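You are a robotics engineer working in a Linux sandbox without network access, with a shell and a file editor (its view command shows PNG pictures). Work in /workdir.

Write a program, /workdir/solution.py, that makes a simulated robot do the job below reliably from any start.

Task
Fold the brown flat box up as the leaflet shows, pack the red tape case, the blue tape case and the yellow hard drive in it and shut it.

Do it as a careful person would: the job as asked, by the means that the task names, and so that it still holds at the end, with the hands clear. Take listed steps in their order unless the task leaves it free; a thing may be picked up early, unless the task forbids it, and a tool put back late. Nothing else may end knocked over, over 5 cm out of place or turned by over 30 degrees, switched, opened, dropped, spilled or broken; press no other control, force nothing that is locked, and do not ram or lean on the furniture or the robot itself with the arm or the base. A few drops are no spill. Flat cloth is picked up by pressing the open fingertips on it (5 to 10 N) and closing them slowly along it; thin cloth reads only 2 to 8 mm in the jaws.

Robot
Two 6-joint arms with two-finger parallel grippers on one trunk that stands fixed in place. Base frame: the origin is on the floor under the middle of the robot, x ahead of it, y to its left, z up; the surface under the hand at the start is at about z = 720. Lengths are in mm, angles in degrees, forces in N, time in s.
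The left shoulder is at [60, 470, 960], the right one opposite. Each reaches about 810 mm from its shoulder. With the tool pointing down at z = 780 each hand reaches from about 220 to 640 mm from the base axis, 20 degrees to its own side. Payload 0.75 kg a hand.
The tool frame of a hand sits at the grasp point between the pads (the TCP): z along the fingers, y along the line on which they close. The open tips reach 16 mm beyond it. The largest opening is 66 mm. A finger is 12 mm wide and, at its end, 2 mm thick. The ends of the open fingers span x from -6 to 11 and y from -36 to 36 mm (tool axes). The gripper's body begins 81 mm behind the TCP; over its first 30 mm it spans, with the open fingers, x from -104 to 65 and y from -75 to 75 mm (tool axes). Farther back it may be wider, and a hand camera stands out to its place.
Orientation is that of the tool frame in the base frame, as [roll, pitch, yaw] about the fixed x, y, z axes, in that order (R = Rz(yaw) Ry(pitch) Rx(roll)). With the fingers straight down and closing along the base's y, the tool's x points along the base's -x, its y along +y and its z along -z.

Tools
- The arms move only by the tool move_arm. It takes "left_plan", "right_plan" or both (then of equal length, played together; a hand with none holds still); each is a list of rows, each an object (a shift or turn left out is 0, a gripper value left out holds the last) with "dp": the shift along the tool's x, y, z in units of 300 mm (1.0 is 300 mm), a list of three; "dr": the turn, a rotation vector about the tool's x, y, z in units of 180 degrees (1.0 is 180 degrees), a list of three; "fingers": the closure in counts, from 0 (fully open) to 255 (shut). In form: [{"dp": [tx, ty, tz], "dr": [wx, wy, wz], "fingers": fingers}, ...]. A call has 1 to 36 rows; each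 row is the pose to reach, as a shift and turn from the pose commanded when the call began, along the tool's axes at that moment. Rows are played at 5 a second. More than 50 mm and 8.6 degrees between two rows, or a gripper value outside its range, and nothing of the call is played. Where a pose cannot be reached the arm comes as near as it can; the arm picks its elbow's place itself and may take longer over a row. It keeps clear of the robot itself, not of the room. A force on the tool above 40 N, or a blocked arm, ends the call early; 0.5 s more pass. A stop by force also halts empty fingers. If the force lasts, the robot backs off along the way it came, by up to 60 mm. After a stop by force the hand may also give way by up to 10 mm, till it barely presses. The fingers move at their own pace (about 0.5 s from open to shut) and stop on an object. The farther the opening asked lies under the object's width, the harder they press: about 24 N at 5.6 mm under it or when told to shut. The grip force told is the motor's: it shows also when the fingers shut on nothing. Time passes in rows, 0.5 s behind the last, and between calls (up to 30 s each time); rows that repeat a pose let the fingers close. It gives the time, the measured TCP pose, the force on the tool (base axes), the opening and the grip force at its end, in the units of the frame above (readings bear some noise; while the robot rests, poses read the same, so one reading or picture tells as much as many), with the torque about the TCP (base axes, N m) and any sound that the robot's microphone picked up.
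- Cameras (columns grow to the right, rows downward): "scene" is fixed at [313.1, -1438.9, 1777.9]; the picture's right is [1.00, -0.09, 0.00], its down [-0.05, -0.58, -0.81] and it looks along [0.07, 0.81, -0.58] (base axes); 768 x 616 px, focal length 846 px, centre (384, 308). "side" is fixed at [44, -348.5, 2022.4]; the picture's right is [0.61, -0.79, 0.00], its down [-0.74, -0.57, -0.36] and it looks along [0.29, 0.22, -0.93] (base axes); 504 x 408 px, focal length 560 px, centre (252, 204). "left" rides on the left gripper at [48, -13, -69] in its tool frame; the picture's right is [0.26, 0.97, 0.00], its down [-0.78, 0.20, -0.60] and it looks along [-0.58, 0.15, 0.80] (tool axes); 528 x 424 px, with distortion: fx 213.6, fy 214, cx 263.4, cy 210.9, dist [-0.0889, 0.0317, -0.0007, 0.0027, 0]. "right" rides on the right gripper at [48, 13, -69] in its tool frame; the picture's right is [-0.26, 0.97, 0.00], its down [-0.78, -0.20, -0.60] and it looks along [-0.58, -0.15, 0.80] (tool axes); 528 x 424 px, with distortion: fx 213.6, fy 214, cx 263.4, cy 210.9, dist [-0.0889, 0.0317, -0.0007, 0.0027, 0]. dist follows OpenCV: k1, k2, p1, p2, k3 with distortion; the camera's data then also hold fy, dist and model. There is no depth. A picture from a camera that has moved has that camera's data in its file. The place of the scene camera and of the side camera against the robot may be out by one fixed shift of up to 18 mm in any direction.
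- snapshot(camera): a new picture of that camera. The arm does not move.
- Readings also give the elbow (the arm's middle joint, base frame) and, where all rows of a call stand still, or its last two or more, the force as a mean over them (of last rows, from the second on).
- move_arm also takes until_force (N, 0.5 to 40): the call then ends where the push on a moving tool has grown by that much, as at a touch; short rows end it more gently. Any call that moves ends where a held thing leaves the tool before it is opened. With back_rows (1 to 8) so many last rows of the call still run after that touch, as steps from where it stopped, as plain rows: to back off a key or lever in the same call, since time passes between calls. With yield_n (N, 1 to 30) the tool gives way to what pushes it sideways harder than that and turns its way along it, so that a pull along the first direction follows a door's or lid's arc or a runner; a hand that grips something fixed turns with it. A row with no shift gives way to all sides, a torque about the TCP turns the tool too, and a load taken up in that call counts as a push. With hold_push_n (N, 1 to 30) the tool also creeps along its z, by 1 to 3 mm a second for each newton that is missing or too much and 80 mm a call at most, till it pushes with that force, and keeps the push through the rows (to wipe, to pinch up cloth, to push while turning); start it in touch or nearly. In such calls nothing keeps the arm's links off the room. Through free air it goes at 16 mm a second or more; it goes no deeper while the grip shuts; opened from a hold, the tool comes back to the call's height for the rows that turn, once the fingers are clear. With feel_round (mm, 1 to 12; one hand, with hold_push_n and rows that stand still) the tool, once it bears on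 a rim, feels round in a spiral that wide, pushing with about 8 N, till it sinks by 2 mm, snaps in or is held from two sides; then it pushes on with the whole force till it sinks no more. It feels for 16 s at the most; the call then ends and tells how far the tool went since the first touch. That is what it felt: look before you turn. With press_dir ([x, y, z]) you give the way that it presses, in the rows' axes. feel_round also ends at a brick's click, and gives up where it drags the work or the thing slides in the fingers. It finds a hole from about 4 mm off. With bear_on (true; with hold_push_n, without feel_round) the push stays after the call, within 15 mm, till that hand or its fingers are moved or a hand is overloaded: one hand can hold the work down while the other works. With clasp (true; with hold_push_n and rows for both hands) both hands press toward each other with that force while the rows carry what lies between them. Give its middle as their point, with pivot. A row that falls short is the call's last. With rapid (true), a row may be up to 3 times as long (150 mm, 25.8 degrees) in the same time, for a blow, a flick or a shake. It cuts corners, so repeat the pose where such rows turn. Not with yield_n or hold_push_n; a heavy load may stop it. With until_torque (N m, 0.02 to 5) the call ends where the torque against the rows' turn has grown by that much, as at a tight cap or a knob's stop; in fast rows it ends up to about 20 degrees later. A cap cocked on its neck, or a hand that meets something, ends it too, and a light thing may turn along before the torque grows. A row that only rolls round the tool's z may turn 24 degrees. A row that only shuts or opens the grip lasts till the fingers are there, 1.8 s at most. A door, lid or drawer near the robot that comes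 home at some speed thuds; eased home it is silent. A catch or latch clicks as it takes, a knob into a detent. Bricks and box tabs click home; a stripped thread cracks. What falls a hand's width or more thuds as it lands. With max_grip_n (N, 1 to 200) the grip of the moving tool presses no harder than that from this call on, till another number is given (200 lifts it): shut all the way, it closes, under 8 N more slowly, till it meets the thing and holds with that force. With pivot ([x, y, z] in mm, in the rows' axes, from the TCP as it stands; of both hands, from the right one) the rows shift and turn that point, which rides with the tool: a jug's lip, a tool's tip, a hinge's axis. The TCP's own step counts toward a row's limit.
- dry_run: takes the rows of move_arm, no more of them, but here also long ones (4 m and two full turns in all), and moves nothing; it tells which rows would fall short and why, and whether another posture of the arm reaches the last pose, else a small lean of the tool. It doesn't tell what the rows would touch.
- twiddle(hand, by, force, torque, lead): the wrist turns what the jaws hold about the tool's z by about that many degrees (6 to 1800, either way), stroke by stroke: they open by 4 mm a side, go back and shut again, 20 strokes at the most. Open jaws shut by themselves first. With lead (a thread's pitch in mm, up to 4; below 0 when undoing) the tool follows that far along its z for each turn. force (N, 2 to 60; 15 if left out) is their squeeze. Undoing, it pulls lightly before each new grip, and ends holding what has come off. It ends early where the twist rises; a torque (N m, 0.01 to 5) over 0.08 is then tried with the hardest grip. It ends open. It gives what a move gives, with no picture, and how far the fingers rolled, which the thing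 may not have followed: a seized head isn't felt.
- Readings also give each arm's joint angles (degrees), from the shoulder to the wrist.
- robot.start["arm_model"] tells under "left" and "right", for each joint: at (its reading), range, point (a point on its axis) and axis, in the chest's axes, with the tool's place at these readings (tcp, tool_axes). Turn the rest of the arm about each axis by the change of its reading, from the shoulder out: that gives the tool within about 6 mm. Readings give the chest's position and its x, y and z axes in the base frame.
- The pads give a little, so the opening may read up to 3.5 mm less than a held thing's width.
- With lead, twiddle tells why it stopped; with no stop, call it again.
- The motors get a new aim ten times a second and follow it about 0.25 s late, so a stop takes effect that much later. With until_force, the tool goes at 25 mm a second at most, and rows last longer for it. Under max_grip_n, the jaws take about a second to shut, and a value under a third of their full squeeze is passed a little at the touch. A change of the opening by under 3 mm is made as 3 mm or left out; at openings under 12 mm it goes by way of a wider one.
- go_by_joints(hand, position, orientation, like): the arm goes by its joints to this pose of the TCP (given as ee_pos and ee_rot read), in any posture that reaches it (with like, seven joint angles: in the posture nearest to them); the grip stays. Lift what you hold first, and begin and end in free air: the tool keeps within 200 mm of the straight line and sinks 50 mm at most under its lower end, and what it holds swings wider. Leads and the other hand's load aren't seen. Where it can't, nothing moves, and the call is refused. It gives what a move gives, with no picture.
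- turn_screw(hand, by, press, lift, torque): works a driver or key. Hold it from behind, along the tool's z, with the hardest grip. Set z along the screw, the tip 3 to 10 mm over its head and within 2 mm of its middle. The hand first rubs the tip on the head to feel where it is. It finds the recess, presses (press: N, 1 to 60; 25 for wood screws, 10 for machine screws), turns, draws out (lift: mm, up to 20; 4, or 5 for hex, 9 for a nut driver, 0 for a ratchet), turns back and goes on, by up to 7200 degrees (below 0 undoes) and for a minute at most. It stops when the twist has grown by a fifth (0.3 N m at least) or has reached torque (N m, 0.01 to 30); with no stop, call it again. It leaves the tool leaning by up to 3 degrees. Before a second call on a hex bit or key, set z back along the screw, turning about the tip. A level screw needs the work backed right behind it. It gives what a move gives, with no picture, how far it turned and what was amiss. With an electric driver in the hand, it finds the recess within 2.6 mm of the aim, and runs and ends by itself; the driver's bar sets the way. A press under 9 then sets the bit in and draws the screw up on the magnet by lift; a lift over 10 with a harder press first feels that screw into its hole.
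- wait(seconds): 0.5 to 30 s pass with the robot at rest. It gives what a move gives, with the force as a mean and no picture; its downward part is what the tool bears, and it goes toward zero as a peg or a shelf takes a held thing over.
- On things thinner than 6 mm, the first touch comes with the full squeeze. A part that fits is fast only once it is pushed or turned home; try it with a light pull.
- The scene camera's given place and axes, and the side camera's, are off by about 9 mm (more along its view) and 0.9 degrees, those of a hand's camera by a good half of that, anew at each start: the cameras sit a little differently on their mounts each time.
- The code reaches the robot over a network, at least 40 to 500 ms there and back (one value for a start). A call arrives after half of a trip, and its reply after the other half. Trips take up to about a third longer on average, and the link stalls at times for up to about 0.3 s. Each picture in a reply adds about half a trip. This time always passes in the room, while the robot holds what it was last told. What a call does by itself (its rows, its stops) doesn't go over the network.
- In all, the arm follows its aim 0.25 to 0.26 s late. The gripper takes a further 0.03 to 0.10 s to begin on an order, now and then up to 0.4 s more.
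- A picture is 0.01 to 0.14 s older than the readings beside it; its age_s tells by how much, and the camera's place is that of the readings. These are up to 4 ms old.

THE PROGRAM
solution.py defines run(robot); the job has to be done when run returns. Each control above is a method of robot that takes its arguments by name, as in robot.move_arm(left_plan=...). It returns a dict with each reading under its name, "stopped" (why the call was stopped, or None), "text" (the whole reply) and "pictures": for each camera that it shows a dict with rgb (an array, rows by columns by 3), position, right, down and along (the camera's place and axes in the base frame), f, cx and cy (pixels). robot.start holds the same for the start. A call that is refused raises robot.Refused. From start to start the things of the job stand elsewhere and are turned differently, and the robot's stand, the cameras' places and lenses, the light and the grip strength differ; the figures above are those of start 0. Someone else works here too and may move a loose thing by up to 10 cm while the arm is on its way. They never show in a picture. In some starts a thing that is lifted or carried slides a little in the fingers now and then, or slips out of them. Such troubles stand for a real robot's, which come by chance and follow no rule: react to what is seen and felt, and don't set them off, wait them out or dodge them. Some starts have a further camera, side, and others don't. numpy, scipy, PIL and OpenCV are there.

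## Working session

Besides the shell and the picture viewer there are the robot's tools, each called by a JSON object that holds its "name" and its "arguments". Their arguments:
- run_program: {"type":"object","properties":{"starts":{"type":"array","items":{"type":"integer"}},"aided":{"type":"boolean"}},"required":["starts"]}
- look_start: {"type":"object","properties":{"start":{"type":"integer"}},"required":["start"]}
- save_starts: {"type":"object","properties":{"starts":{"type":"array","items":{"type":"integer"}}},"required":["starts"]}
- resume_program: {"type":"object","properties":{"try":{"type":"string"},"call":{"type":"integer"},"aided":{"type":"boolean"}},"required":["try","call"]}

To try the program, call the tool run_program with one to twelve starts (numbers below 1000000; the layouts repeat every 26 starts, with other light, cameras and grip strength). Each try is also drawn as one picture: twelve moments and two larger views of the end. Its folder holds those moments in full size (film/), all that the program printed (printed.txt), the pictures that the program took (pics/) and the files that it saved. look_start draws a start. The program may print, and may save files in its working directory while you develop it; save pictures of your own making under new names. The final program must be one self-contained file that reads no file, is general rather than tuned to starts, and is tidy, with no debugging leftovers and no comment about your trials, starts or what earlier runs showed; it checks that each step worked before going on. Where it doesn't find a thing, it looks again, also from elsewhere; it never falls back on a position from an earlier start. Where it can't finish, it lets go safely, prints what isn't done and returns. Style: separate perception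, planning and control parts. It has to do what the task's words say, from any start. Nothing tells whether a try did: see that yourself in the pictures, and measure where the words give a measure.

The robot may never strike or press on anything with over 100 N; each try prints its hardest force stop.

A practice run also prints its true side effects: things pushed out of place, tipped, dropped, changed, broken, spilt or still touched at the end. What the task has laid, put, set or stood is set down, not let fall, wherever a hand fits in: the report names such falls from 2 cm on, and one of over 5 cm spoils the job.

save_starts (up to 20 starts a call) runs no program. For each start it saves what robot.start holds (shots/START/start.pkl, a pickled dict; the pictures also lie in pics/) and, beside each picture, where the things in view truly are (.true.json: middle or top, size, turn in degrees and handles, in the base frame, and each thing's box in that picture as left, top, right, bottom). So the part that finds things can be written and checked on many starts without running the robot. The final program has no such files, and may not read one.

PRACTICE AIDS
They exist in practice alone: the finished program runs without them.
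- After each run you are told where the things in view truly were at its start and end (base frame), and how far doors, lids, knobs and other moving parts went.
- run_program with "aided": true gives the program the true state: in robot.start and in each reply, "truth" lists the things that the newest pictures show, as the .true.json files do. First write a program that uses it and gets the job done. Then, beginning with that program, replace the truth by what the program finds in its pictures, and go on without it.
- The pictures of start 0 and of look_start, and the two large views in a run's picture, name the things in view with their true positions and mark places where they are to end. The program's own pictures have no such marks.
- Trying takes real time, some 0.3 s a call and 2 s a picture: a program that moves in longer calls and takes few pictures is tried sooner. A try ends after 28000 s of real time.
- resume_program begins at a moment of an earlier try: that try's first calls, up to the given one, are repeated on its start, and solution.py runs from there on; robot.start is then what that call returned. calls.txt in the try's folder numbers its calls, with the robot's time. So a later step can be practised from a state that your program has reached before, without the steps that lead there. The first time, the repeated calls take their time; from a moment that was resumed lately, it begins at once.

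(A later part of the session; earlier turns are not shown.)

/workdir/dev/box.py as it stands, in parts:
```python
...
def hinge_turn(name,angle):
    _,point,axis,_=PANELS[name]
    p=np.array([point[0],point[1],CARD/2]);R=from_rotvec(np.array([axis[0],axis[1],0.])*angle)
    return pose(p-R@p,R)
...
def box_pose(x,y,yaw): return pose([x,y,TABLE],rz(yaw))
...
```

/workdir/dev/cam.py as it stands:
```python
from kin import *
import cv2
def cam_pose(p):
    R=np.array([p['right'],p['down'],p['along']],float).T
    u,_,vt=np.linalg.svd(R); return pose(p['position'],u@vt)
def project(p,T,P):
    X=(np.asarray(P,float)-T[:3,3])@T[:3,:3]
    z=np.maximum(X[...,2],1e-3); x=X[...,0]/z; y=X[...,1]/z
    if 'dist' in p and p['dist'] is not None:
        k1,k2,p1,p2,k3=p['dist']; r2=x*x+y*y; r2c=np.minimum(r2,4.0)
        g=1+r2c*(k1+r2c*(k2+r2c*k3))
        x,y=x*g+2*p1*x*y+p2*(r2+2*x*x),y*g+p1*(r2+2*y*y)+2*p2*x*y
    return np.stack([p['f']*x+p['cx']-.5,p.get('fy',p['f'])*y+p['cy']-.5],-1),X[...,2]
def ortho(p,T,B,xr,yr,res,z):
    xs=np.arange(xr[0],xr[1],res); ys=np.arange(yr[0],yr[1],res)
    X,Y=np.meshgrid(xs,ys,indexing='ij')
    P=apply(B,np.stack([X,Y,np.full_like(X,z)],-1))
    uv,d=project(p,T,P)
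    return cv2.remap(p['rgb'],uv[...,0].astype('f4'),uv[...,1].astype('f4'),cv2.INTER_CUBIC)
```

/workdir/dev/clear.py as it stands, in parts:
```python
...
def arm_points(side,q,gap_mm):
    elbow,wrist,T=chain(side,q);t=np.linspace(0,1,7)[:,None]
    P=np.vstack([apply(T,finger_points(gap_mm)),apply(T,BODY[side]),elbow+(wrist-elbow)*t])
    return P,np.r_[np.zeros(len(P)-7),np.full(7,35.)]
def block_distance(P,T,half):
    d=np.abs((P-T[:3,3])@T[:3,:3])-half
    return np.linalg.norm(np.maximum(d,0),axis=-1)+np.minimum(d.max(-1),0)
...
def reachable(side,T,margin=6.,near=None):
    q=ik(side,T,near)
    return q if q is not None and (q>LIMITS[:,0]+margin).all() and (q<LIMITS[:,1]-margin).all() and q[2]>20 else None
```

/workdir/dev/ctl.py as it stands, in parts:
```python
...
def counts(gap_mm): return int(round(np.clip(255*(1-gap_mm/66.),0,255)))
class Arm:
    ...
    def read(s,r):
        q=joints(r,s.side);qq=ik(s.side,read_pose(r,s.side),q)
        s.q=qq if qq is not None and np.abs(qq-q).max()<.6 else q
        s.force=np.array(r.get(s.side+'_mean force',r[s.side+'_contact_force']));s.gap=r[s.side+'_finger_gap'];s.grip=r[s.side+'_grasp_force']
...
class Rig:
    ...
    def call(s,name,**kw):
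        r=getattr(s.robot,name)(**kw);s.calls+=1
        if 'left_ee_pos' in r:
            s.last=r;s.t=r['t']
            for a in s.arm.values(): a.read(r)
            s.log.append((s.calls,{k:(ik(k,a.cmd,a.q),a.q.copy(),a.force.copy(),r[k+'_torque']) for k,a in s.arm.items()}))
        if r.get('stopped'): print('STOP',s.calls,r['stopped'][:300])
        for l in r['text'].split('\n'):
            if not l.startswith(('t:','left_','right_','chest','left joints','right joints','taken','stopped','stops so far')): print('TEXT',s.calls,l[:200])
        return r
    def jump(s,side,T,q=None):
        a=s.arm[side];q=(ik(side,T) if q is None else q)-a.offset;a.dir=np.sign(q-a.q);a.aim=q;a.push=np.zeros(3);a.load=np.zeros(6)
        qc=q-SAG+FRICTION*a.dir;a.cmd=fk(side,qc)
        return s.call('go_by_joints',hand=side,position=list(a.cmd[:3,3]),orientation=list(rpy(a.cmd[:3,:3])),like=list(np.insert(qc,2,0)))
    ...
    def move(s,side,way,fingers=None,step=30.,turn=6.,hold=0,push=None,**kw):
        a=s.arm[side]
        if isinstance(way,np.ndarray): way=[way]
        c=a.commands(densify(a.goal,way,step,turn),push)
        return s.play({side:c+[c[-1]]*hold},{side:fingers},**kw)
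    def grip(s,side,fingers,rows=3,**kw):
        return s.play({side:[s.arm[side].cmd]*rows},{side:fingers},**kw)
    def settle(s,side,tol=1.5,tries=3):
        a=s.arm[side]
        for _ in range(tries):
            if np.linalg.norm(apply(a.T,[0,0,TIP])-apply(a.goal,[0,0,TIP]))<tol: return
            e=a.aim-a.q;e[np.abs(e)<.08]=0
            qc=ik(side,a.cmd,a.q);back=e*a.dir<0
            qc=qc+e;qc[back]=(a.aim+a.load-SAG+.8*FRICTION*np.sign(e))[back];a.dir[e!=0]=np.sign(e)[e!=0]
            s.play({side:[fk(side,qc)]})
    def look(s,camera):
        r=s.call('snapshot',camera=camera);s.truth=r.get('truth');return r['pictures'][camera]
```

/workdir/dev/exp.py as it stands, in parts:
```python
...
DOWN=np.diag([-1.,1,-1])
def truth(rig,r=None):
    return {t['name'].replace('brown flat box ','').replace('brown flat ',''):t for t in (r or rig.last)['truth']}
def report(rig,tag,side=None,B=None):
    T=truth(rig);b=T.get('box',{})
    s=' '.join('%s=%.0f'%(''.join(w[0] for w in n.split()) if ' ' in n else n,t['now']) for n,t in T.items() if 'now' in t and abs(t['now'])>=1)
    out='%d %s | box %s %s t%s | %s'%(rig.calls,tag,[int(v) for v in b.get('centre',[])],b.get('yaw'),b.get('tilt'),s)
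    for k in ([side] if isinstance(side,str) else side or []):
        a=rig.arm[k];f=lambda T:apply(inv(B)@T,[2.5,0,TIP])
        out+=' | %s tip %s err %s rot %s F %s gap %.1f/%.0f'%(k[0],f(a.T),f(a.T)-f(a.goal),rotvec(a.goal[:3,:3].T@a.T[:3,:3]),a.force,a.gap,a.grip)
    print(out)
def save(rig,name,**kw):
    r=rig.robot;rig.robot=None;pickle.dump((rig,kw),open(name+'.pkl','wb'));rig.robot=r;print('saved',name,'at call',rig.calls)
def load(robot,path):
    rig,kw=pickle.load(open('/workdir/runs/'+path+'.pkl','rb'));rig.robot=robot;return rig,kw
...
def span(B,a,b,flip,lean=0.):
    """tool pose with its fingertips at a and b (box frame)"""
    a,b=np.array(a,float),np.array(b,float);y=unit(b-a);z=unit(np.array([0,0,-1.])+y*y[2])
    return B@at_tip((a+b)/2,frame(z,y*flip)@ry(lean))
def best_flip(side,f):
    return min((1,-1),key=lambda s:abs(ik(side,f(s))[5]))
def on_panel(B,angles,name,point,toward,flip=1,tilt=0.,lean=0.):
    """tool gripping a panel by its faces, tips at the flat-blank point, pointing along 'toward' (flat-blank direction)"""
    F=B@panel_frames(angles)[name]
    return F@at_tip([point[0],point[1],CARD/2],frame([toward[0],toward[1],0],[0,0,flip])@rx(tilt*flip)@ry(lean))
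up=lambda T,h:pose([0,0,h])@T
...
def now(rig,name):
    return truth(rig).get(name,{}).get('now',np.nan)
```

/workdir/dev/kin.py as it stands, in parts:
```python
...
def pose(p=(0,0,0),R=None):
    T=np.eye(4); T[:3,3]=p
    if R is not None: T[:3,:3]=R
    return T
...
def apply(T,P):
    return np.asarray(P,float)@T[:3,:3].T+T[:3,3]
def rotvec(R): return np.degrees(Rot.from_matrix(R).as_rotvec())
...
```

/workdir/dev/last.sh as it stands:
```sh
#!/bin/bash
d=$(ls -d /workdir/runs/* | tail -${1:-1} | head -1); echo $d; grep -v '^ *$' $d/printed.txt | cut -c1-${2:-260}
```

```bash
cd /workdir; cat >> dev/exp.py <<'EOF'

def true_box(rig,cam='side'):
    rig.look(cam);b=truth(rig,{'truth':rig.truth})['box'];return box_pose(*b['centre'][:2],b['yaw'])
EOF
cat > solution.py <<'EOF'
import sys; sys.path.insert(0,'/workdir/dev')
from exp import *
@guard
def run(robot):
    rig,kw=load(robot,'012_start17/s1');cal=kw['cal'];R='right';A=rig.arm[R];flip=kw['flip']
    rest=42
    for tgt in (90,105,120,130,138):
        B=true_box(rig)
        g=max(rest,55)
        P=lambda th,x=118,f=1:on_panel(B,{'sideR':th},'sideR',(x,0),(-1,0),f)
        f=best_flip(R,lambda s:P(g,118,s))
        rig.move(R,[up(A.goal,20),P(g,170,f)],fingers=counts(30));rig.move(R,P(g,118,f),step=15);rig.settle(R)
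        rig.grip(R,255,rows=2,max_grip_n=200);report(rig,'grip',R,B)
        rig.move(R,[P(th,118,f) for th in np.arange(g,tgt+.1,(tgt-g)/8)],turn=5,hold=1);report(rig,'fold %d'%tgt,R,B)
        m=now(rig,'right side');rest=.65*(m-15)
        rig.move(R,[P(th,118,f) for th in np.linspace(tgt,rest,6)],turn=5,hold=1);report(rig,'back %d'%rest,R,B)
        rig.grip(R,counts(25),rows=3);rig.move(R,P(rest,170,f));report(rig,'rest',R,B);rest=now(rig,'right side')
    save(rig,'s2',B=B,cal=cal,flip=flip)
EOF
```

```text
(no output)
```

{"name": "resume_program", "arguments": {"try": "012_start17", "call": 85, "aided": true}}

```text
start 17: the program ran to its end; ended at 252 s after 51 calls; force stops 0; side effects: none; picture: runs/013_start17/film.png
truly, at the start (base frame, mm): brown flat box middle [400.0, -77.0, 721.0], turned -178.0 degrees; red tape case middle [481.0, 347.0, 740.0], turned 28.0 degrees; brown flat box inside top [400.0, -79.0, 723.0], turned -178.0 degrees; blue tape case middle [521.0, 272.0, 740.0], turned 28.0 degrees; yellow hard drive middle [561.0, 197.0, 740.0], turned 28.0 degrees; brown flat box right side middle [277.0, -81.0, 721.0], turned to 0.0 degrees (shut 90.0, open 0.0); brown flat box right front ear middle [274.0, 19.0, 721.0], turned to -0.0 degrees (shut 90.0, open 0.0); brown flat box right back ear middle [280.0, -178.0, 721.0], turned to 0.0 degrees (shut 90.0, open 0.0); brown flat box front wall middle [397.0, 21.0, 721.0], turned to -0.0 degrees (shut 90.0, open 0.0); brown flat box wall top middle [397.0, 46.0, 721.0], turned to -0.0 degrees (shut 90.0, open 0.0); brown flat box back wall middle [403.0, -176.0, 721.0], turned to -0.0 degrees (shut 90.0, open 0.0); brown flat box inner wall middle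 [396.0, 70.0, 721.0], turned to 0.0 degrees (shut 90.0, open 0.0); brown flat box right lid wing middle [293.0, -275.0, 721.0], turned to 0.0 degrees (shut 90.0, open 0.0); brown flat box lid middle [406.0, -269.0, 721.0], turned to 0.0 degrees (shut 90.0, open 0.0); brown flat box left side middle [523.0, -74.0, 721.0], turned to 0.0 degrees (shut 90.0, open 0.0); small work board middle [521.0, 272.0, 726.0], turned 28.0 degrees
truly, at the end (base frame, mm): brown flat box middle [414.0, -82.0, 722.0], turned -179.0 degrees; red tape case middle [481.0, 347.0, 740.0], turned 28.0 degrees; brown flat box inside top [414.0, -83.0, 723.0], turned -179.0 degrees; blue tape case middle [521.0, 272.0, 740.0], turned 28.0 degrees; yellow hard drive middle [561.0, 197.0, 740.0], turned 28.0 degrees; brown flat box left back ear middle [538.0, -178.0, 722.0], turned to 0.2 degrees (shut 90.0, open 0.0); brown flat box left side middle [537.0, -80.0, 722.0], turned to 1.0 degrees (shut 90.0, open 0.0); brown flat box left lid wing middle [529.0, -274.0, 722.0], turned to 0.6 degrees (shut 90.0, open 0.0); brown flat box back wall middle [415.0, -180.0, 722.0], turned to -0.1 degrees (shut 90.0, open 0.0); brown flat box left front ear middle [536.0, 20.0, 722.0], turned to 0.2 degrees (shut 90.0, open 0.0); brown flat box lid middle [416.0, -273.0, 722.0], turned to 0.1 degrees (shut 90.0, open 0.0); brown flat box front wall middle [413.0, 17.0, 722.0], turned to 0.2 degrees (shut 90.0, open 0.0); brown flat box wall top middle [412.0, 41.0, 722.0], turned to -0.0 degrees (shut 90.0, open 0.0); brown flat box right back ear middle [298.0, -181.0, 736.0], turned to 0.1 degrees (shut 90.0, open 0.0); brown flat box right side middle [296.0, -83.0, 736.0], turned to 41.7 degrees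 (shut 90.0, open 0.0); brown flat box lid flap middle [417.0, -362.0, 722.0], turned to -0.0 degrees (shut 90.0, open 0.0)
truly, parts that move: brown flat box right side turns from 90 (shut) to 0 (open) degrees: 0 at the start, 0 to 79.9 on the way, 41.7 at the end; brown flat box right front ear turns from 90 (shut) to 0 (open) degrees: -0 at the start, -0 to -0 on the way, -0 at the end; brown flat box right back ear turns from 90 (shut) to 0 (open) degrees: 0 at the start, 0 to 0.1 on the way, 0.1 at the end; brown flat box front wall turns from 90 (shut) to 0 (open) degrees: -0 at the start, -0 to 0.3 on the way, 0.2 at the end; brown flat box wall top turns from 90 (shut) to 0 (open) degrees: -0 at the start, -0 to -0 on the way, -0 at the end; brown flat box back wall turns from 90 (shut) to 0 (open) degrees: -0 at the start, -0.1 to 0.1 on the way, -0.1 at the end; brown flat box inner wall turns from 90 (shut) to 0 (open) degrees: 0 at the start, 0 to 0 on the way, -0 at the end; brown flat box right lid wing turns from 90 (shut) to 0 (open) degrees: 0 at the start, 0 to 0.1 on the way, 0.1 at the end
```

```bash
cd /workdir; dev/last.sh
```

```text
/workdir/runs/013_start17
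TEXT 87 right hand out of reach, approached as far as the arm can: row 6 (row 6: the arm would meet the robot's body; short by 13.0 mm and 3.0 degrees)
TEXT 88 right hand out of reach, approached as far as the arm can: row 1 (row 1: the arm would meet the robot's body; short by 13.0 mm and 1.0 degrees)
TEXT 89 right hand out of reach, approached as far as the arm can: row 1 (row 1: the arm would meet the robot's body; short by 25.0 mm and 3.0 degrees)
TEXT 90 right hand out of reach, approached as far as the arm can: row 1 (row 1: the arm would meet the robot's body; short by 30.0 mm and 4.0 degrees)
TEXT 91 right hand out of reach, approached as far as the arm can: row 1 (row 1: the arm would meet the robot's body; short by 37.0 mm and 4.0 degrees)
92 grip | box [414, -82, 722] -179.0 t0 | rs=42 ls=1 | r tip [130.5  -1.6  59.1] err [19.5 -1.6 44.1] rot [-9.4 -0.1  0.3] F [ 1.5  2.3 -0.8] gap 0.0/22
93 fold 90 | box [414, -82, 722] -179.0 t0 | rs=42 ls=1 | r tip [ 48.9 -13.4 226.2] err [-52.6 -13.4 208.2] rot [-8.1 10.6 11.5] F [-5.  -7.4 -1.3] gap 0.0/23
94 back 17 | box [414, -82, 722] -179.0 t0 | rs=42 ls=1 | r tip [ 67.  -23.1 213.7] err [-50.2 -23.1 207.3] rot [-9.6 14.6 -5.1] F [0.7 0.9 1.2] gap 0.0/22
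96 rest | box [414, -82, 722] -179.0 t0 | rs=42 ls=1 | r tip [111.1 -40.1 233.1] err [-55.8 -40.1 211.2] rot [-9.3 15.1 -6.3] F [-0.2 -2.3 -2. ] gap 25.0/0
TEXT 102 right hand out of reach, approached as far as the arm can: row 1 (row 1: the arm would meet the robot's body; short by 16.0 mm and 3.0 degrees)
103 grip | box [414, -82, 722] -179.0 t0 | rs=42 | r tip [303.8  87.3 119.8] err [192.9  87.3 104.8] rot [-43.7  -1.4 -14.2] F [0.  1.1 1.4] gap 0.0/26
TEXT 104 right hand out of reach, approached as far as the arm can: row 8 (row 8: the arm is stretched; short by 24.0 mm and 4.0 degrees)
104 fold 105 | box [414, -82, 722] -179.0 t0 | rs=42 ls=1 | r tip [116.3 -74.7 350.1] err [ 19.1 -74.7 332.6] rot [53.1 27.6 -4.7] F [-0.4 -3.2  1. ] gap 0.0/26
105 back 17 | box [414, -82, 722] -179.0 t0 | rs=42 ls=1 | r tip [116.4 -67.3 323.9] err [ -0.8 -67.3 317.4] rot [ 52.   -1.3 -27.7] F [-0.4  0.6  1.1] gap 0.0/25
107 rest | box [414, -82, 722] -179.0 t0 | rs=42 ls=1 | r tip [164.6 -62.9 301. ] err [ -2.3 -62.9 279. ] rot [ 52.1  -2.1 -26.8] F [1.6 1.2 2.2] gap 25.0/0
114 grip | box [414, -82, 722] -179.0 t0 |  | r tip [ 44.4 298.2  30. ] err [-66.6 298.2  15. ] rot [-11.9  18.1 -15.2] F [-0.2  0.2  1.6] gap 0.0/25
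TEXT 115 right hand out of reach, approached as far as the arm can: row 25 (row 25: the arm is stretched; short by 5.0 mm and 6.0 degrees)
115 fold 120 | box [414, -82, 722] -179.0 t0 | rs=42 ls=1 | r tip [116.3 -74.4 334.5] err [ 23.  -74.4 318.8] rot [66.6 30.3 -0.3] F [0.8 4.  0.5] gap 0.0/26
116 back 17 | box [414, -82, 722] -179.0 t0 | rs=42 ls=1 | r tip [112.  -64.7 320. ] err [ -5.3 -64.7 313.6] rot [ 65.6  -4.8 -28. ] F [-0.3  0.6  1.9] gap 0.0/26
TEXT 118 right hand out of reach, approached as far as the arm can: row 2 (row 2: the arm would meet the robot's body; short by 4.0 mm and 0.0 degrees)
118 rest | box [414, -82, 722] -179.0 t0 | rs=42 ls=1 | r tip [151.4 -54.9 290.4] err [-15.5 -54.9 268.5] rot [ 65.8  -5.6 -27.5] F [0.2 0.2 1.7] gap 25.0/0
125 grip | box [414, -82, 722] -179.0 t0 | ls=1 | r tip [-98.9 181.6 123.3] err [-209.9  181.6  108.3] rot [29.  -0.  15.6] F [-0.8 -0.7  2.1] gap 0.0/26
TEXT 126 right hand out of reach, approached as far as the arm can: row 24 (row 24: the arm is stretched; short by 4.0 mm and 6.0 degrees)
126 fold 130 | box [414, -82, 722] -179.0 t0 | rs=42 ls=1 | r tip [113.9 -72.6 351.4] err [ 23.  -72.6 337.3] rot [77.4 29.2  1.8] F [ 0.1 -3.1 -0.1] gap 0.0/26
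127 back 17 | box [414, -82, 722] -179.0 t0 | rs=42 ls=1 | r tip [106.3 -63.7 318. ] err [-11.  -63.7 311.6] rot [ 75.4  -7.9 -28.9] F [-0.5 -3.4  3.5] gap 0.0/26
TEXT 129 right hand out of reach, approached as far as the arm can: row 1 (row 1: the arm would meet the robot's body; short by 7.0 mm and 0.0 degrees)
129 rest | box [414, -82, 722] -179.0 t0 | rs=42 ls=1 | r tip [124.1 -60.7 305.5] err [-42.8 -60.7 283.6] rot [ 76.2  -8.3 -27.9] F [1.1 1.7 0.9] gap 25.0/0
TEXT 131 the right forearm leant on something, up to 8 N
136 grip | box [414, -82, 722] -179.0 t0 | ls=1 rs=42 | r tip [-138.7   68.1  228. ] err [-249.7   68.1  213. ] rot [ 43.5 -27.2  37.6] F [-2.6 -2.6  1.4] gap 0.0/26
Traceback (most recent call last):
  File "/workdir/dev/exp.py", line 30, in run
    try: main(robot)
         ~~~~^^^^^^^
  File "solution.py", line 14, in run
    rig.move(R,[P(th,118,f) for th in np.arange(g,tgt+.1,(tgt-g)/8)],turn=5,hold=1);report(rig,'fold %d'%tgt,R,B)
    ~~~~~~~~^^^^^^^^^^^^^^^^^^^^^^^^^^^^^^^^^^^^^^^^^^^^^^^^^^^^^^^^^^^^^^^^^^^^^^^
  File "/workdir/dev/ctl.py", line 87, in move
    c=a.commands(densify(a.goal,way,step,turn),push)
  File "/workdir/dev/ctl.py", line 39, in commands
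    if (q<LIMITS[:,0]+1).any() or (q>LIMITS[:,1]-1).any(): raise ValueError('joint limit %s %s'%(s.side,q))
                                                           ^^^^^^^^^^^^^^^^^^^^^^^^^^^^^^^^^^^^^^^^^^^^^^^^
ValueError: joint limit right [ 43.5  71.5  42.5  28.3 103.4 -53.2]
```

```bash
cd /workdir; ls runs/013_start17/film; python3 -c "
from PIL import Image
a=Image.open('shots/17/pics/000_scene.png');b=Image.open('shots/3/pics/000_scene.png');print(a.size,b.size)
import glob
c=Image.open(sorted(glob.glob('runs/013_start17/film/*'))[1]);print(c.size)
W=Image.new('RGB',(a.width+c.width,max(a.height,c.height)));W.paste(a,(0,0));W.paste(c,(a.width,0));W.save('viz/a.png')"
```

```text
00_43s.png
01_59s.png
02_74s.png
03_87s.png
04_102s.png
05_117s.png
06_146s.png
07_164s.png
08_183s.png
09_208s.png
10_233s.png
11_252s.png
(768, 616) (768, 616)
(640, 400)
```

View /workdir/viz/a.png

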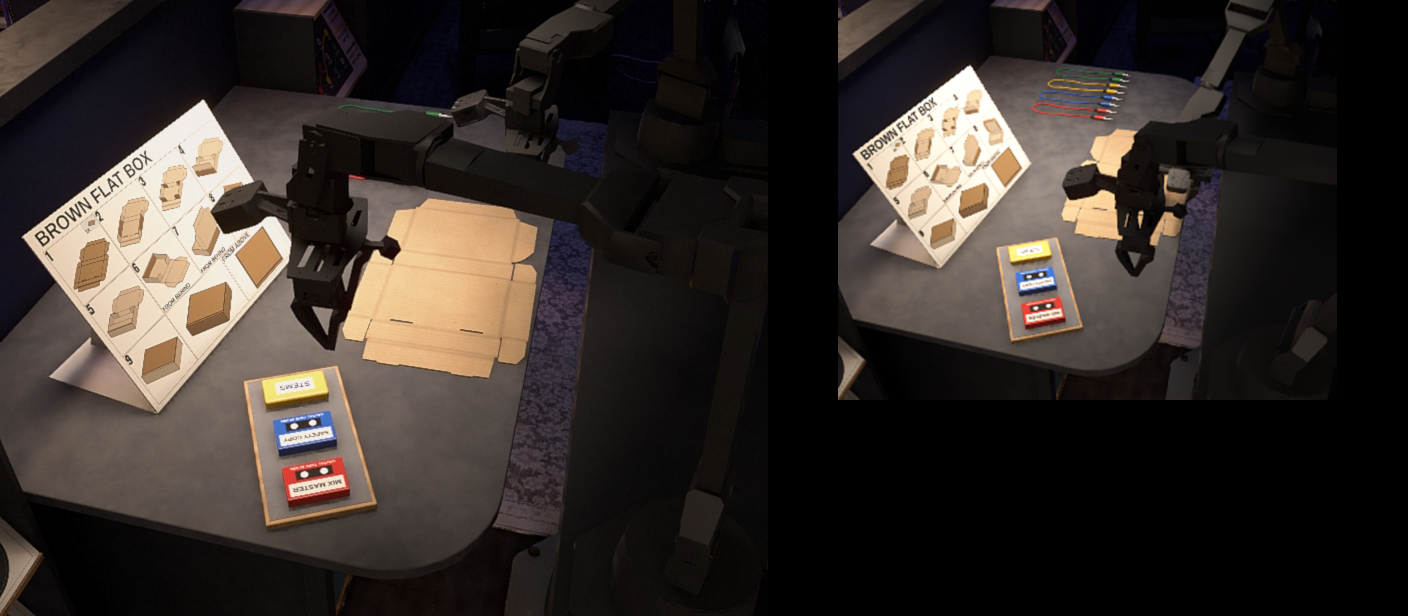

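```bash
cd /workdir; cat > solution.py <<'EOF'
import sys; sys.path.insert(0,'/workdir/dev')
from exp import *
import re
@guard
def run(robot):
    rig,kw=load(robot,'007_start17/cal');R='right';A=rig.arm[R]
    A.offset=np.zeros(6);rng=np.random.default_rng(0);out=[]
    rig.jump(R,pose([400,-150,900],DOWN));S=A.cmd
    for i in range(70):
        tilt=rng.uniform(0,65);az=rng.uniform(-70,70);spin=rng.uniform(-100,100);y=rng.uniform(-350,50);z=rng.uniform(735,790)
        Rm=rz(az)@ry(-tilt)@rz(-az)@rz(spin)@DOWN
        way=[pose([450,y,850],Rm)]+[pose([x,y,z],Rm) for x in np.linspace(430,158,35)]
        if any(reachable(R,T,2) is None for T in way[:2]): continue
        rows=[{'dp':list((inv(S)@T)[:3,3]/300),'dr':list(rotvec((inv(S)@T)[:3,:3])/180)} for T in way]
        r=robot.dry_run(right_plan=rows);m=re.search(r'row (\d+): ([^;]*); short by ([\d.]+)',r['text'])
        if i<3: print(r['text'][:600])
        if m:
            k=int(m.group(1))-1;T=way[k];q=ik(R,T)
            if q is None: continue
            P,rad=arm_points(R,q,66);d=block_distance(P,*STAND)-rad;j=d.argmin()
            print(i,'tilt %.0f az %.0f spin %.0f'%(tilt,az,spin),T[:3,3],m.group(2)[:30],m.group(3),'d %.0f'%d[j],P[j],apply(inv(T),P[j]));out.append((T,m.group(2),float(m.group(3))))
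    pickle.dump(out,open('body.pkl','wb'))
EOF
```

```text
(no output)
```

{"name": "resume_program", "arguments": {"try": "007_start17", "call": 34, "aided": true}}

```text
start 17: the program ran to its end; ended at 55 s after 61 calls; force stops 0; side effects: none; picture: runs/014_start17/film.png
truly, at the start (base frame, mm): brown flat box middle [400.0, -77.0, 721.0], turned -178.0 degrees; red tape case middle [481.0, 347.0, 740.0], turned 28.0 degrees; brown flat box inside top [400.0, -79.0, 723.0], turned -178.0 degrees; blue tape case middle [521.0, 272.0, 740.0], turned 28.0 degrees; yellow hard drive middle [561.0, 197.0, 740.0], turned 28.0 degrees; brown flat box right side middle [277.0, -81.0, 721.0], turned to 0.0 degrees (shut 90.0, open 0.0); brown flat box right front ear middle [274.0, 19.0, 721.0], turned to -0.0 degrees (shut 90.0, open 0.0); brown flat box right back ear middle [280.0, -178.0, 721.0], turned to 0.0 degrees (shut 90.0, open 0.0); brown flat box front wall middle [397.0, 21.0, 721.0], turned to -0.0 degrees (shut 90.0, open 0.0); brown flat box wall top middle [397.0, 46.0, 721.0], turned to -0.0 degrees (shut 90.0, open 0.0); brown flat box back wall middle [403.0, -176.0, 721.0], turned to -0.0 degrees (shut 90.0, open 0.0); brown flat box inner wall middle [396.0, 70.0, 721.0], turned to 0.0 degrees (shut 90.0, open 0.0); brown flat box right lid wing middle [293.0, -275.0, 721.0], turned to 0.0 degrees (shut 90.0, open 0.0); brown flat box lid middle [406.0, -269.0, 721.0], turned to 0.0 degrees (shut 90.0, open 0.0); brown flat box left side middle [523.0, -74.0, 721.0], turned to 0.0 degrees (shut 90.0, open 0.0); small work board middle [521.0, 272.0, 726.0], turned 28.0 degrees
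truly, at the end (base frame, mm): brown flat box middle [400.0, -77.0, 721.0], turned -178.0 degrees; red tape case middle [481.0, 347.0, 740.0], turned 28.0 degrees; brown flat box inside top [400.0, -79.0, 723.0], turned -178.0 degrees; blue tape case middle [521.0, 272.0, 740.0], turned 28.0 degrees; yellow hard drive middle [561.0, 197.0, 740.0], turned 28.0 degrees; brown flat box back wall middle [403.0, -176.0, 721.0], turned to -0.0 degrees (shut 90.0, open 0.0); brown flat box lid middle [406.0, -269.0, 721.0], turned to 0.0 degrees (shut 90.0, open 0.0); brown flat box right back ear middle [280.0, -178.0, 721.0], turned to 0.0 degrees (shut 90.0, open 0.0); brown flat box left back ear middle [526.0, -171.0, 721.0], turned to 0.0 degrees (shut 90.0, open 0.0); brown flat box right side middle [277.0, -81.0, 721.0], turned to 0.0 degrees (shut 90.0, open 0.0); brown flat box left side middle [523.0, -74.0, 721.0], turned to 0.0 degrees (shut 90.0, open 0.0); brown flat box right lid wing middle [293.0, -275.0, 721.0], turned to 0.0 degrees (shut 90.0, open 0.0); brown flat box left lid wing middle [519.0, -268.0, 721.0], turned to 0.0 degrees (shut 90.0, open 0.0); brown flat box front wall middle [397.0, 21.0, 721.0], turned to -0.0 degrees (shut 90.0, open 0.0); brown flat box wall top middle [397.0, 46.0, 721.0], turned to -0.0 degrees (shut 90.0, open 0.0); brown flat box lid flap middle [408.0, -357.0, 721.0], turned to 0.0 degrees (shut 90.0, open 0.0)
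truly, parts that move: brown flat box right side turns from 90 (shut) to 0 (open) degrees: 0 at the start, 0 to 0 on the way, 0 at the end; brown flat box right front ear turns from 90 (shut) to 0 (open) degrees: -0 at the start, -0 to -0 on the way, -0 at the end; brown flat box right back ear turns from 90 (shut) to 0 (open) degrees: 0 at the start, 0 to 0 on the way, 0 at the end; brown flat box front wall turns from 90 (shut) to 0 (open) degrees: -0 at the start, -0 to -0 on the way, -0 at the end; brown flat box wall top turns from 90 (shut) to 0 (open) degrees: -0 at the start, -0 to -0 on the way, -0 at the end; brown flat box back wall turns from 90 (shut) to 0 (open) degrees: -0 at the start, -0 to -0 on the way, -0 at the end; brown flat box inner wall turns from 90 (shut) to 0 (open) degrees: 0 at the start, 0 to 0 on the way, 0 at the end; brown flat box right lid wing turns from 90 (shut) to 0 (open) degrees: 0 at the start, 0 to 0 on the way, 0 at the end
```

```bash
cd /workdir; dev/last.sh 1 300
```

```text
/workdir/runs/014_start17
right hand would fall short: row 16, 17, 18, 19, 20, 21, 22, 23, 24, 25, 26, 27, 28, 29, 30, 31, 32, 33, 34, 35, 36 (row 16: the arm would meet the robot's body; short by 9.0 mm and 0.0 degrees; no clear posture reaches the last pose from here)
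1 tilt 59 az 15 spin 46 [ 318.  -132.6  786.4] the arm would meet the robot's 9.0 d 4 [ 186.3 -161.3  824. ] [  28.   24. -135.]
right hand would fall short: row 22, 23, 24, 25, 26, 27, 28, 29, 30, 31, 32, 33, 34, 35, 36 (row 22: the arm would meet the robot's body; short by 6.0 mm and 0.0 degrees; no clear posture reaches the last pose from here)
2 tilt 53 az -70 spin 71 [ 270.  -336.6  775.1] the arm would meet the robot's 6.0 d -13 [ 169.1 -268.6  810.1] [  20.   75. -100.]
3 tilt 11 az 51 spin 8 [ 246.  -230.1  758.2] the arm would meet the robot's 8.0 d -12 [ 170.3 -223.1  815. ] [ 65.  26. -64.]
4 tilt 2 az -53 spin 34 [230.  -91.1 768.8] the arm would meet the robot's 5.0 d -10 [171.9 -57.3 816.9] [ 29.  59. -50.]
5 tilt 25 az 70 spin 96 [262.  -75.8 770.8] the arm would meet the robot's 3.0 d -4 [ 177.8 -109.8  822.8] [  0.  75. -73.]
6 tilt 45 az -16 spin -73 [382.  -61.4 763.9] joint 6 at its end (1 is at th 9.0 d 62 [222.2  -8.1 878.7] [  28.  -28. -200.]
7 tilt 20 az -2 spin 78 [278.   23.6 754.7] the arm would meet the robot's 5.0 d -10 [170.8  20.8 821.9] [  20.   75. -100.]
8 tilt 37 az -25 spin 19 [ 270.  -214.8  756.5] the arm would meet the robot's 8.0 d -17 [ 164.9 -194.9  785.9] [ 65.  26. -86.]
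9 tilt 58 az -38 spin 25 [ 302.  -316.4  780.8] the arm would meet the robot's 8.0 d 5 [ 168.9 -227.1  836.6] [  28.   28. -165.]
10 tilt 51 az -36 spin 75 [ 302.  -326.6  753.5] the arm would meet the robot's 9.0 d 0 [ 180.4 -294.4  767.7] [  20.   75. -100.]
11 tilt 10 az -7 spin 59 [ 262.  -257.7  737.9] the arm would meet the robot's 4.0 d -9 [ 171.6 -234.7  823.4] [  20.   75. -100.]
12 tilt 26 az -42 spin -82 [ 270.  -117.9  751.4] the arm would meet the robot's 11.0 d -17 [165.  -83.3 813.1] [  20.  -75. -100.]
13 tilt 44 az -42 spin 88 [ 286.  -204.   740.8] the arm would meet the robot's 8.0 d -14 [ 168.3 -183.8  782.7] [  20.   75. -100.]
14 tilt 41 az 60 spin -12 [342.   31.8 762.5] the arm can't take that pose f 5.0 d 71 [252.6   0.9 814.2] [ 65.   0. -86.]
15 tilt 28 az 17 spin 99 [286.   29.6 760.3] the arm would meet the robot's 5.0 d -10 [172.2  26.5 815.7] [ -20.   75. -100.]
16 tilt 49 az -0 spin 6 [318.  -35.7 757.8] the arm would meet the robot's 8.0 d 10 [173.  -10.  842.1] [  28.   28. -165.]
17 tilt 48 az 30 spin 86 [ 450. -304.  850.] the arm can't take that pose f 34.0 d 152 [ 330.5 -343.9  862.7] [  20.   75. -100.]
18 tilt 60 az 66 spin -97 [278.   -4.5 789. ] joint 4 at its end (1 is at th 9.0 d -10 [172.3 -64.1 819. ] [   0.  -75. -100.]
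21 tilt 35 az -8 spin 86 [ 286.  -333.8  775.3] the arm would meet the robot's 10.0 d -16 [ 166.2 -342.6  815.1] [  20.   75. -100.]
22 tilt 40 az -66 spin 44 [ 254.  -343.6  776.7] the arm would meet the robot's 7.0 d -14 [ 167.6 -258.3  812.5] [  20.   75. -100.]
23 tilt 33 az 60 spin -87 [286.  -13.5 738.7] joint 6 at its end (1 is at th 10.0 d 3 [184.6 -41.9 808.9] [  20.  -75. -100.]
24 tilt 22 az -10 spin 93 [ 278.  -125.1  749.2] the arm would meet the robot's 7.0 d -12 [ 170.2 -103.9  812.2] [ -20.   75. -100.]
25 tilt 16 az 54 spin -55 [ 254.  -300.2  750.9] the arm would meet the robot's 8.0 d -11 [ 171.  -341.1  803.7] [ 20. -75. -73.]
26 tilt 38 az 8 spin 62 [ 286.  -125.8  750.9] the arm would meet the robot's 10.0 d -17 [ 164.6 -114.3  784.8] [  20.   75. -100.]
27 tilt 27 az 45 spin 25 [254.   33.6 755.3] the arm would meet the robot's 11.0 d -21 [160.5   6.1 808.2] [ 65.  26. -86.]
28 tilt 36 az 13 spin 70 [ 286.  -291.8  757.4] the arm would meet the robot's 10.0 d -17 [ 165.2 -294.7  795.2] [  20.   75. -100.]
29 tilt 59 az -64 spin 65 [ 270.  -183.8  780.6] the arm would meet the robot's 9.0 d -16 [ 165.9 -112.8  792.2] [  20.   75. -100.]
30 tilt 1 az -19 spin -84 [246.  -89.  750.1] the arm would meet the robot's 9.0 d -10 [168.6 -76.3 822.2] [ 20. -75. -73.]
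31 tilt 46 az 62 spin -75 [294.   -4.1 738.3] joint 4 at its end (1 is at th 11.0 d 6 [188.1 -58.1 781.8] [  20.  -75. -100.]
34 tilt 22 az 69 spin -37 [ 238.  -276.9  783.4] the arm would meet the robot's 6.0 d -8 [ 174.  -321.2  811.1] [ 29. -59. -50.]
35 tilt 53 az 24 spin 92 [302.   20.3 776.2] the arm would meet the robot's 11.0 d -6 [176.   16.1 787.1] [ -20.   75. -100.]
36 tilt 56 az -35 spin -72 [302.  -82.  774.3] the arm would meet the robot's 6.0 d -3 [178.7 -53.9 780.1] [  20.  -75. -100.]
37 tilt 11 az -15 spin 82 [ 262.  -125.4  766.8] the arm would meet the robot's 6.0 d -7 [ 172.9 -131.7  824.9] [ 20.  75. -73.]
38 tilt 13 az 4 spin 5 [ 214.  -314.4  789. ] the arm would meet the robot's 7.0 d -4 [ 177.6 -260.6  818.5] [ 24.7  56.4 -36. ]
40 tilt 21 az -44 spin 35 [ 254.  -272.   766.8] the arm would meet the robot's 6.0 d -11 [ 171.1 -273.4  812.9] [ 65.  26. -64.]
41 tilt 39 az 65 spin -86 [ 270.  -150.   775.9] the arm would meet the robot's 6.0 d -7 [ 175.1 -221.8  819. ] [ -20.  -75. -100.]
42 tilt 12 az -16 spin -87 [262.  -59.6 739.8] the arm would meet the robot's 8.0 d -10 [168.5 -38.1 822.3] [  20.  -75. -100.]
43 tilt 26 az 52 spin -6 [246.   15.  777.1] the arm would meet the robot's 9.0 d -12 [166.4   2.1 819.8] [ 65.   0. -64.]
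46 tilt 46 az -6 spin 1 [318.  -34.1 740.1] the arm would meet the robot's 9.0 d -0 [180.3   3.7 831.8] [  28.   28. -165.]
47 tilt 38 az -42 spin 62 [ 278.  -154.5  789.4] the arm would meet the robot's 7.0 d -5 [ 167.9 -104.8  827.1] [  20.   75. -100.]
48 tilt 12 az 65 spin 60 [ 238.  -157.5  779.7] the arm would meet the robot's 10.0 d -8 [ 168.2 -162.2  823.7] [ 29.  59. -50.]
50 tilt 25 az -24 spin 99 [278.  -37.5 761.7] the arm would meet the robot's 8.0 d -10 [168.8 -14.7 821.5] [ -20.   75. -100.]
51 tilt 27 az 53 spin -83 [270.  -66.6 778.4] the arm would meet the robot's 4.0 d -7 [175.3 -79.8 825.5] [ 20. -75. -73.]
52 tilt 52 az -25 spin 59 [ 318.  -259.9  754.9] the arm would meet the robot's 7.0 d 0 [ 172.4 -220.   832.5] [  28.   28. -165.]
54 tilt 48 az 49 spin -72 [398.  -68.5 780.2] joint 4 at its end (1 is at th 9.0 d 101 [ 283.4 -115.4  806.6] [  20.  -75. -100.]
55 tilt 64 az 48 spin -15 [450.   41.9 850. ] the arm can't take that pose f 46.0 d 140 [ 294.9 -112.5  915.5] [  28.  -28. -225.]
56 tilt 33 az 35 spin 83 [ 286.  -159.5  782.5] the arm would meet the robot's 3.0 d -3 [ 173.9 -195.   829.5] [  20.   75. -100.]
57 tilt 46 az -29 spin 54 [ 302.  -121.7  740.2] the arm would meet the robot's 8.0 d 1 [167.9 -75.3 833.1] [  28.   28. -165.]
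58 tilt 25 az -60 spin -5 [ 246.  -178.6  758.3] the arm would meet the robot's 11.0 d -14 [ 167.6 -120.3  810.8] [ 65.  26. -86.]
59 tilt 38 az -53 spin 87 [278.  -76.4 780.3] the arm would meet the robot's 7.0 d -7 [175.2 -13.8 819.6] [ -20.   75. -100.]
60 tilt 58 az 12 spin -92 [450.  -65.4 850. ] joint 6 at its end (1 is at th 30.0 d 125 [283.5 -99.8 955. ] [   0.     0.  -199.8]
61 tilt 54 az 5 spin 63 [342.   48.8 754.3] the arm would meet the robot's 3.0 d 5 [187.4  27.6 820.9] [  28.   28. -165.]
62 tilt 11 az -15 spin 51 [ 254.  -174.3  767.4] the arm would meet the robot's 5.0 d -8 [ 171.1 -138.9  824.2] [ 20.  75. -73.]
63 tilt 8 az 32 spin -44 [ 238.  -273.8  782.5] the arm would meet the robot's 6.0 d -9 [ 170.6 -299.5  822.7] [ 29. -59. -50.]
64 tilt 37 az -2 spin 80 [ 294.  -315.6  773.3] the arm would meet the robot's 3.0 d -10 [ 172.2 -320.3  807.4] [  20.   75. -100.]
65 tilt 21 az -45 spin 35 [ 254.  -204.9  753.1] the arm would meet the robot's 6.0 d -12 [ 165.6 -200.3  820. ] [ 65.  26. -86.]
66 tilt 61 az -42 spin 2 [ 326.  -340.4  744. ] the arm would meet the robot's 9.0 d -19 [ 195.9 -222.9  839.8] [   0.    -0.  -199.8]
67 tilt 57 az 40 spin 11 [ 450. -261.  850.] the arm can't take that pose f 43.0 d 153 [ 322.  -370.4  957.6] [  -0.    -0.  -199.8]
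68 tilt 1 az 30 spin 43 [230.  -91.6 768.6] the arm would meet the robot's 9.0 d -14 [167.8 -68.9 818. ] [ 29.  59. -50.]
69 tilt 5 az -36 spin 15 [ 214.  -192.3  789.6] the arm would meet the robot's 9.0 d -9 [ 173.4 -142.5  820.5] [ 24.7  56.4 -36. ]
```

```bash
cd /workdir; python3 - <<'EOF'
s=open('dev/ctl.py').read()
s=s.replace("""print('TEXT',s.calls,l[:200])
""","""print('TEXT',s.calls,l[:200])
        if 'out of reach' in r['text'] and name=='move_arm': raise RuntimeError('fell short')
""")
open('dev/ctl.py','w').write(s)
EOF
cat > solution.py <<'EOF'
import sys; sys.path.insert(0,'/workdir/dev')
from exp import *
@guard
def run(robot):
    rig,kw=load(robot,'012_start17/s1');cal=kw['cal'];R='right';A=rig.arm[R];flip=kw['flip']
    rest=42
    for tgt,wait in ((90,0),(105,0),(105,10),(120,0),(132,0),(132,20)):
        B=true_box(rig)
        a=np.array([92,0,3.]);b=np.array([101.5+43.5*np.cos(np.radians(rest))+9,0,3.]);T=span(B,a,b,flip)
        rig.move(R,[up(A.goal,20),up(T,55)],fingers=counts(b[0]-a[0]));rig.move(R,up(T,8));rig.settle(R)
        rig.move(R,[up(T,4),T],step=3);rig.move(R,[T]*2,push=[0,0,-8])
        gs=np.linspace(b[0]-a[0],0,12);way=[span(B,[min(92+(gs[0]-g)*.35,100),0,3],[min(92+(gs[0]-g)*.35,100)+max(g,3),0,3],flip) for g in gs]
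        rig.move(R,way,fingers=[counts(g) for g in gs],max_grip_n=200,hold=2);report(rig,'grip',R,B)
        T0=A.goal;H=lambda th:B@hinge_turn('sideR',th-90)@inv(B)@T0
        rig.move(R,[H(th) for th in np.linspace(90,tgt,8)],turn=5,hold=1,push=[0,0,-3]);report(rig,'fold %d'%tgt,R,B)
        if wait: rig.call('wait',seconds=wait)
        rig.move(R,[H(th) for th in np.linspace(tgt,85,6)],turn=5,hold=1,push=[0,0,0])
        rig.move(R,up(A.goal,3),fingers=counts(50),hold=3);rig.move(R,up(A.goal,50));report(rig,'rest',R,B);rest=now(rig,'right side')
    save(rig,'s2',B=B,cal=cal,flip=flip)
EOF
```

```text
(no output)
```

{"name": "resume_program", "arguments": {"try": "012_start17", "call": 85, "aided": true}}

```text
start 17: the program ran to its end; ended at 295 s after 68 calls; force stops 0; side effects: none; picture: runs/015_start17/film.png
truly, at the start (base frame, mm): brown flat box middle [400.0, -77.0, 721.0], turned -178.0 degrees; red tape case middle [481.0, 347.0, 740.0], turned 28.0 degrees; brown flat box inside top [400.0, -79.0, 723.0], turned -178.0 degrees; blue tape case middle [521.0, 272.0, 740.0], turned 28.0 degrees; yellow hard drive middle [561.0, 197.0, 740.0], turned 28.0 degrees; brown flat box right side middle [277.0, -81.0, 721.0], turned to 0.0 degrees (shut 90.0, open 0.0); brown flat box right front ear middle [274.0, 19.0, 721.0], turned to -0.0 degrees (shut 90.0, open 0.0); brown flat box right back ear middle [280.0, -178.0, 721.0], turned to 0.0 degrees (shut 90.0, open 0.0); brown flat box front wall middle [397.0, 21.0, 721.0], turned to -0.0 degrees (shut 90.0, open 0.0); brown flat box wall top middle [397.0, 46.0, 721.0], turned to -0.0 degrees (shut 90.0, open 0.0); brown flat box back wall middle [403.0,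 -176.0, 721.0], turned to -0.0 degrees (shut 90.0, open 0.0); brown flat box inner wall middle [396.0, 70.0, 721.0], turned to 0.0 degrees (shut 90.0, open 0.0); brown flat box right lid wing middle [293.0, -275.0, 721.0], turned to 0.0 degrees (shut 90.0, open 0.0); brown flat box lid middle [406.0, -269.0, 721.0], turned to 0.0 degrees (shut 90.0, open 0.0); brown flat box left side middle [523.0, -74.0, 721.0], turned to 0.0 degrees (shut 90.0, open 0.0); small work board middle [521.0, 272.0, 726.0], turned 28.0 degrees
truly, at the end (base frame, mm): brown flat box middle [424.0, -76.0, 722.0], turned 176.0 degrees; red tape case middle [481.0, 347.0, 740.0], turned 28.0 degrees; brown flat box inside top [423.0, -78.0, 723.0], turned 176.0 degrees; blue tape case middle [521.0, 272.0, 740.0], turned 28.0 degrees; yellow hard drive middle [561.0, 197.0, 740.0], turned 28.0 degrees; brown flat box right side middle [316.0, -69.0, 742.0], turned to 74.3 degrees (shut 90.0, open 0.0); brown flat box right back ear middle [310.0, -167.0, 742.0], turned to 0.1 degrees (shut 90.0, open 0.0); brown flat box right front ear middle [323.0, 31.0, 742.0], turned to 0.0 degrees (shut 90.0, open 0.0); brown flat box back wall middle [417.0, -174.0, 722.0], turned to 0.0 degrees (shut 90.0, open 0.0); brown flat box front wall middle [430.0, 22.0, 722.0], turned to 0.2 degrees (shut 90.0, open 0.0); brown flat box wall top middle [431.0, 47.0, 722.0], turned to -0.0 degrees (shut 90.0, open 0.0); brown flat box inner wall middle [433.0, 71.0, 722.0], turned to -0.0 degrees (shut 90.0, open 0.0); brown flat box right lid wing middle [298.0, -262.0, 722.0], turned to 0.2 degrees (shut 90.0, open 0.0); brown flat box lid middle [412.0, -267.0, 722.0], turned to -0.0 degrees (shut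 90.0, open 0.0); brown flat box left side middle [547.0, -84.0, 722.0], turned to 0.8 degrees (shut 90.0, open 0.0); brown flat box left back ear middle [540.0, -181.0, 722.0], turned to 0.3 degrees (shut 90.0, open 0.0)
truly, parts that move: brown flat box right side turns from 90 (shut) to 0 (open) degrees: 0 at the start, 0 to 125.4 on the way, 74.3 at the end; brown flat box right front ear turns from 90 (shut) to 0 (open) degrees: -0 at the start, -0 to -0 on the way, 0 at the end; brown flat box right back ear turns from 90 (shut) to 0 (open) degrees: 0 at the start, 0 to 0.1 on the way, 0.1 at the end; brown flat box front wall turns from 90 (shut) to 0 (open) degrees: -0 at the start, -0 to 0.3 on the way, 0.2 at the end; brown flat box wall top turns from 90 (shut) to 0 (open) degrees: -0 at the start, -0 to -0 on the way, -0 at the end; brown flat box back wall turns from 90 (shut) to 0 (open) degrees: -0 at the start, -0.1 to 0.4 on the way, 0 at the end; brown flat box inner wall turns from 90 (shut) to 0 (open) degrees: 0 at the start, 0 to 0 on the way, -0 at the end; brown flat box right lid wing turns from 90 (shut) to 0 (open) degrees: 0 at the start, 0 to 0.2 on the way, 0.2 at the end
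```

```bash
cd /workdir; dev/last.sh
```

```text
/workdir/runs/015_start17
92 grip | box [410, -81, 721] -179.0 t0 | rs=84 ls=1 | r tip [105.8   0.2   3.2] err [4.3 0.2 0.2] rot [-0.6  0.4  0. ] F [-6.4 -5.2 13.4] gap 3.4/6
93 fold 90 | box [415, -80, 722] -180.0 t0 | rs=83 ls=1 | r tip [101.1  -0.5   3.9] err [-0.4 -0.5  0.9] rot [-0.  -0.  -0.1] F [ 1.6  1.5 -0.7] gap 3.5/5
96 rest | box [418, -80, 722] 180.0 t0 | rs=48 ls=1 | r tip [103.2  -1.1  53.5] err [ 1.6 -1.1 -2.5] rot [-0.3  0.2 -0.1] F [-1.  -0.6 -2.3] gap 49.7/0
103 grip | box [413, -81, 721] -180.0 t0 | rs=90 | r tip [105.5   0.7   3.2] err [4.  0.7 0.2] rot [-0.5  0.2 -0.4] F [-5.8 -5.8 12.7] gap 1.9/33
104 fold 105 | box [417, -80, 721] 180.0 t0 | rs=102 | r tip [102.   -0.9   3.3] err [ 0.9 -0.9  0.3] rot [ 0.1  0.  -0.3] F [-6.4 -5.3  6. ] gap 1.8/33
107 rest | box [419, -80, 721] 179.0 t0 | rs=55 | r tip [102.8  -0.6  52.9] err [ 1.2 -0.6 -3.1] rot [-0.1  0.4  0.1] F [ 0.9  1.1 -2.3] gap 49.9/0
114 grip | box [416, -80, 721] 179.0 t0 | rs=90 | r tip [104.2   1.4   3.1] err [2.7 1.4 0.1] rot [-0.6  0.5 -0.2] F [-5.  -5.6 12.8] gap 1.8/33
115 fold 105 | box [419, -79, 721] 179.0 t0 | rs=102 | r tip [100.6  -1.    3.5] err [-0.5 -1.   0.6] rot [ 0.4  0.1 -0.3] F [-5.  -4.2  5.7] gap 1.8/34
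119 rest | box [420, -79, 722] 178.0 t0 | rs=60 | r tip [101.9   0.5  53.1] err [ 0.3  0.5 -2.9] rot [-0.3  0.3  0. ] F [-0.5 -0.1 -2.6] gap 49.9/0
126 grip | box [417, -79, 721] 178.0 t0 | rs=90 | r tip [104.    0.9   3.4] err [2.5 0.9 0.4] rot [-0.6  0.5 -0.4] F [-4.3 -5.1 13.4] gap 1.8/33
127 fold 120 | box [420, -77, 721] 178.0 t0 | rs=114 | r tip [100.   -1.1   3.8] err [-0.7 -1.1  1. ] rot [ 0.4  0.2 -0.5] F [-5.3 -4.   4.8] gap 2.2/33
130 rest | box [421, -78, 722] 177.0 t0 | rs=63 | r tip [102.    0.2  53.3] err [ 0.4  0.2 -2.7] rot [-0.3  0.5 -0.2] F [-0.5 -0.3 -2.6] gap 50.3/0
137 grip | box [418, -78, 721] 177.0 t0 | rs=90 | r tip [103.4   0.4   3.2] err [1.9 0.4 0.2] rot [-0.1  0.6 -0.4] F [-5.2 -5.2 11.7] gap 1.8/33
138 fold 132 | box [422, -76, 722] 177.0 t0 | rs=124 | r tip [98.8 -1.9  5.1] err [-1.7 -1.9  2.5] rot [ 1.1  0.2 -0.6] F [-6.6 -5.   7.6] gap 2.3/33
141 rest | box [422, -77, 721] 177.0 t0 | rs=68 | r tip [101.2   0.1  52. ] err [-0.4  0.1 -4. ] rot [-0.2  0.5 -0. ] F [-0.2 -0.6 -2.4] gap 50.3/0
148 grip | box [419, -78, 721] 177.0 t0 | rs=91 | r tip [103.5   1.    3.2] err [2.  1.  0.2] rot [-0.2  0.3 -0.1] F [-4.8 -5.5 12.1] gap 1.9/33
149 fold 132 | box [423, -76, 721] 176.0 t0 | rs=124 | r tip [99.3 -1.4  4.4] err [-1.2 -1.4  1.8] rot [ 1.   0.  -0.3] F [-6.9 -4.8  7.7] gap 2.2/34
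153 rest | box [424, -76, 722] 176.0 t0 | rs=74 | r tip [102.    0.5  53.3] err [ 0.4  0.5 -2.7] rot [-0.2  0.4 -0.2] F [ 0.2 -1.  -2.6] gap 50.3/0
saved s2 at call 153
```

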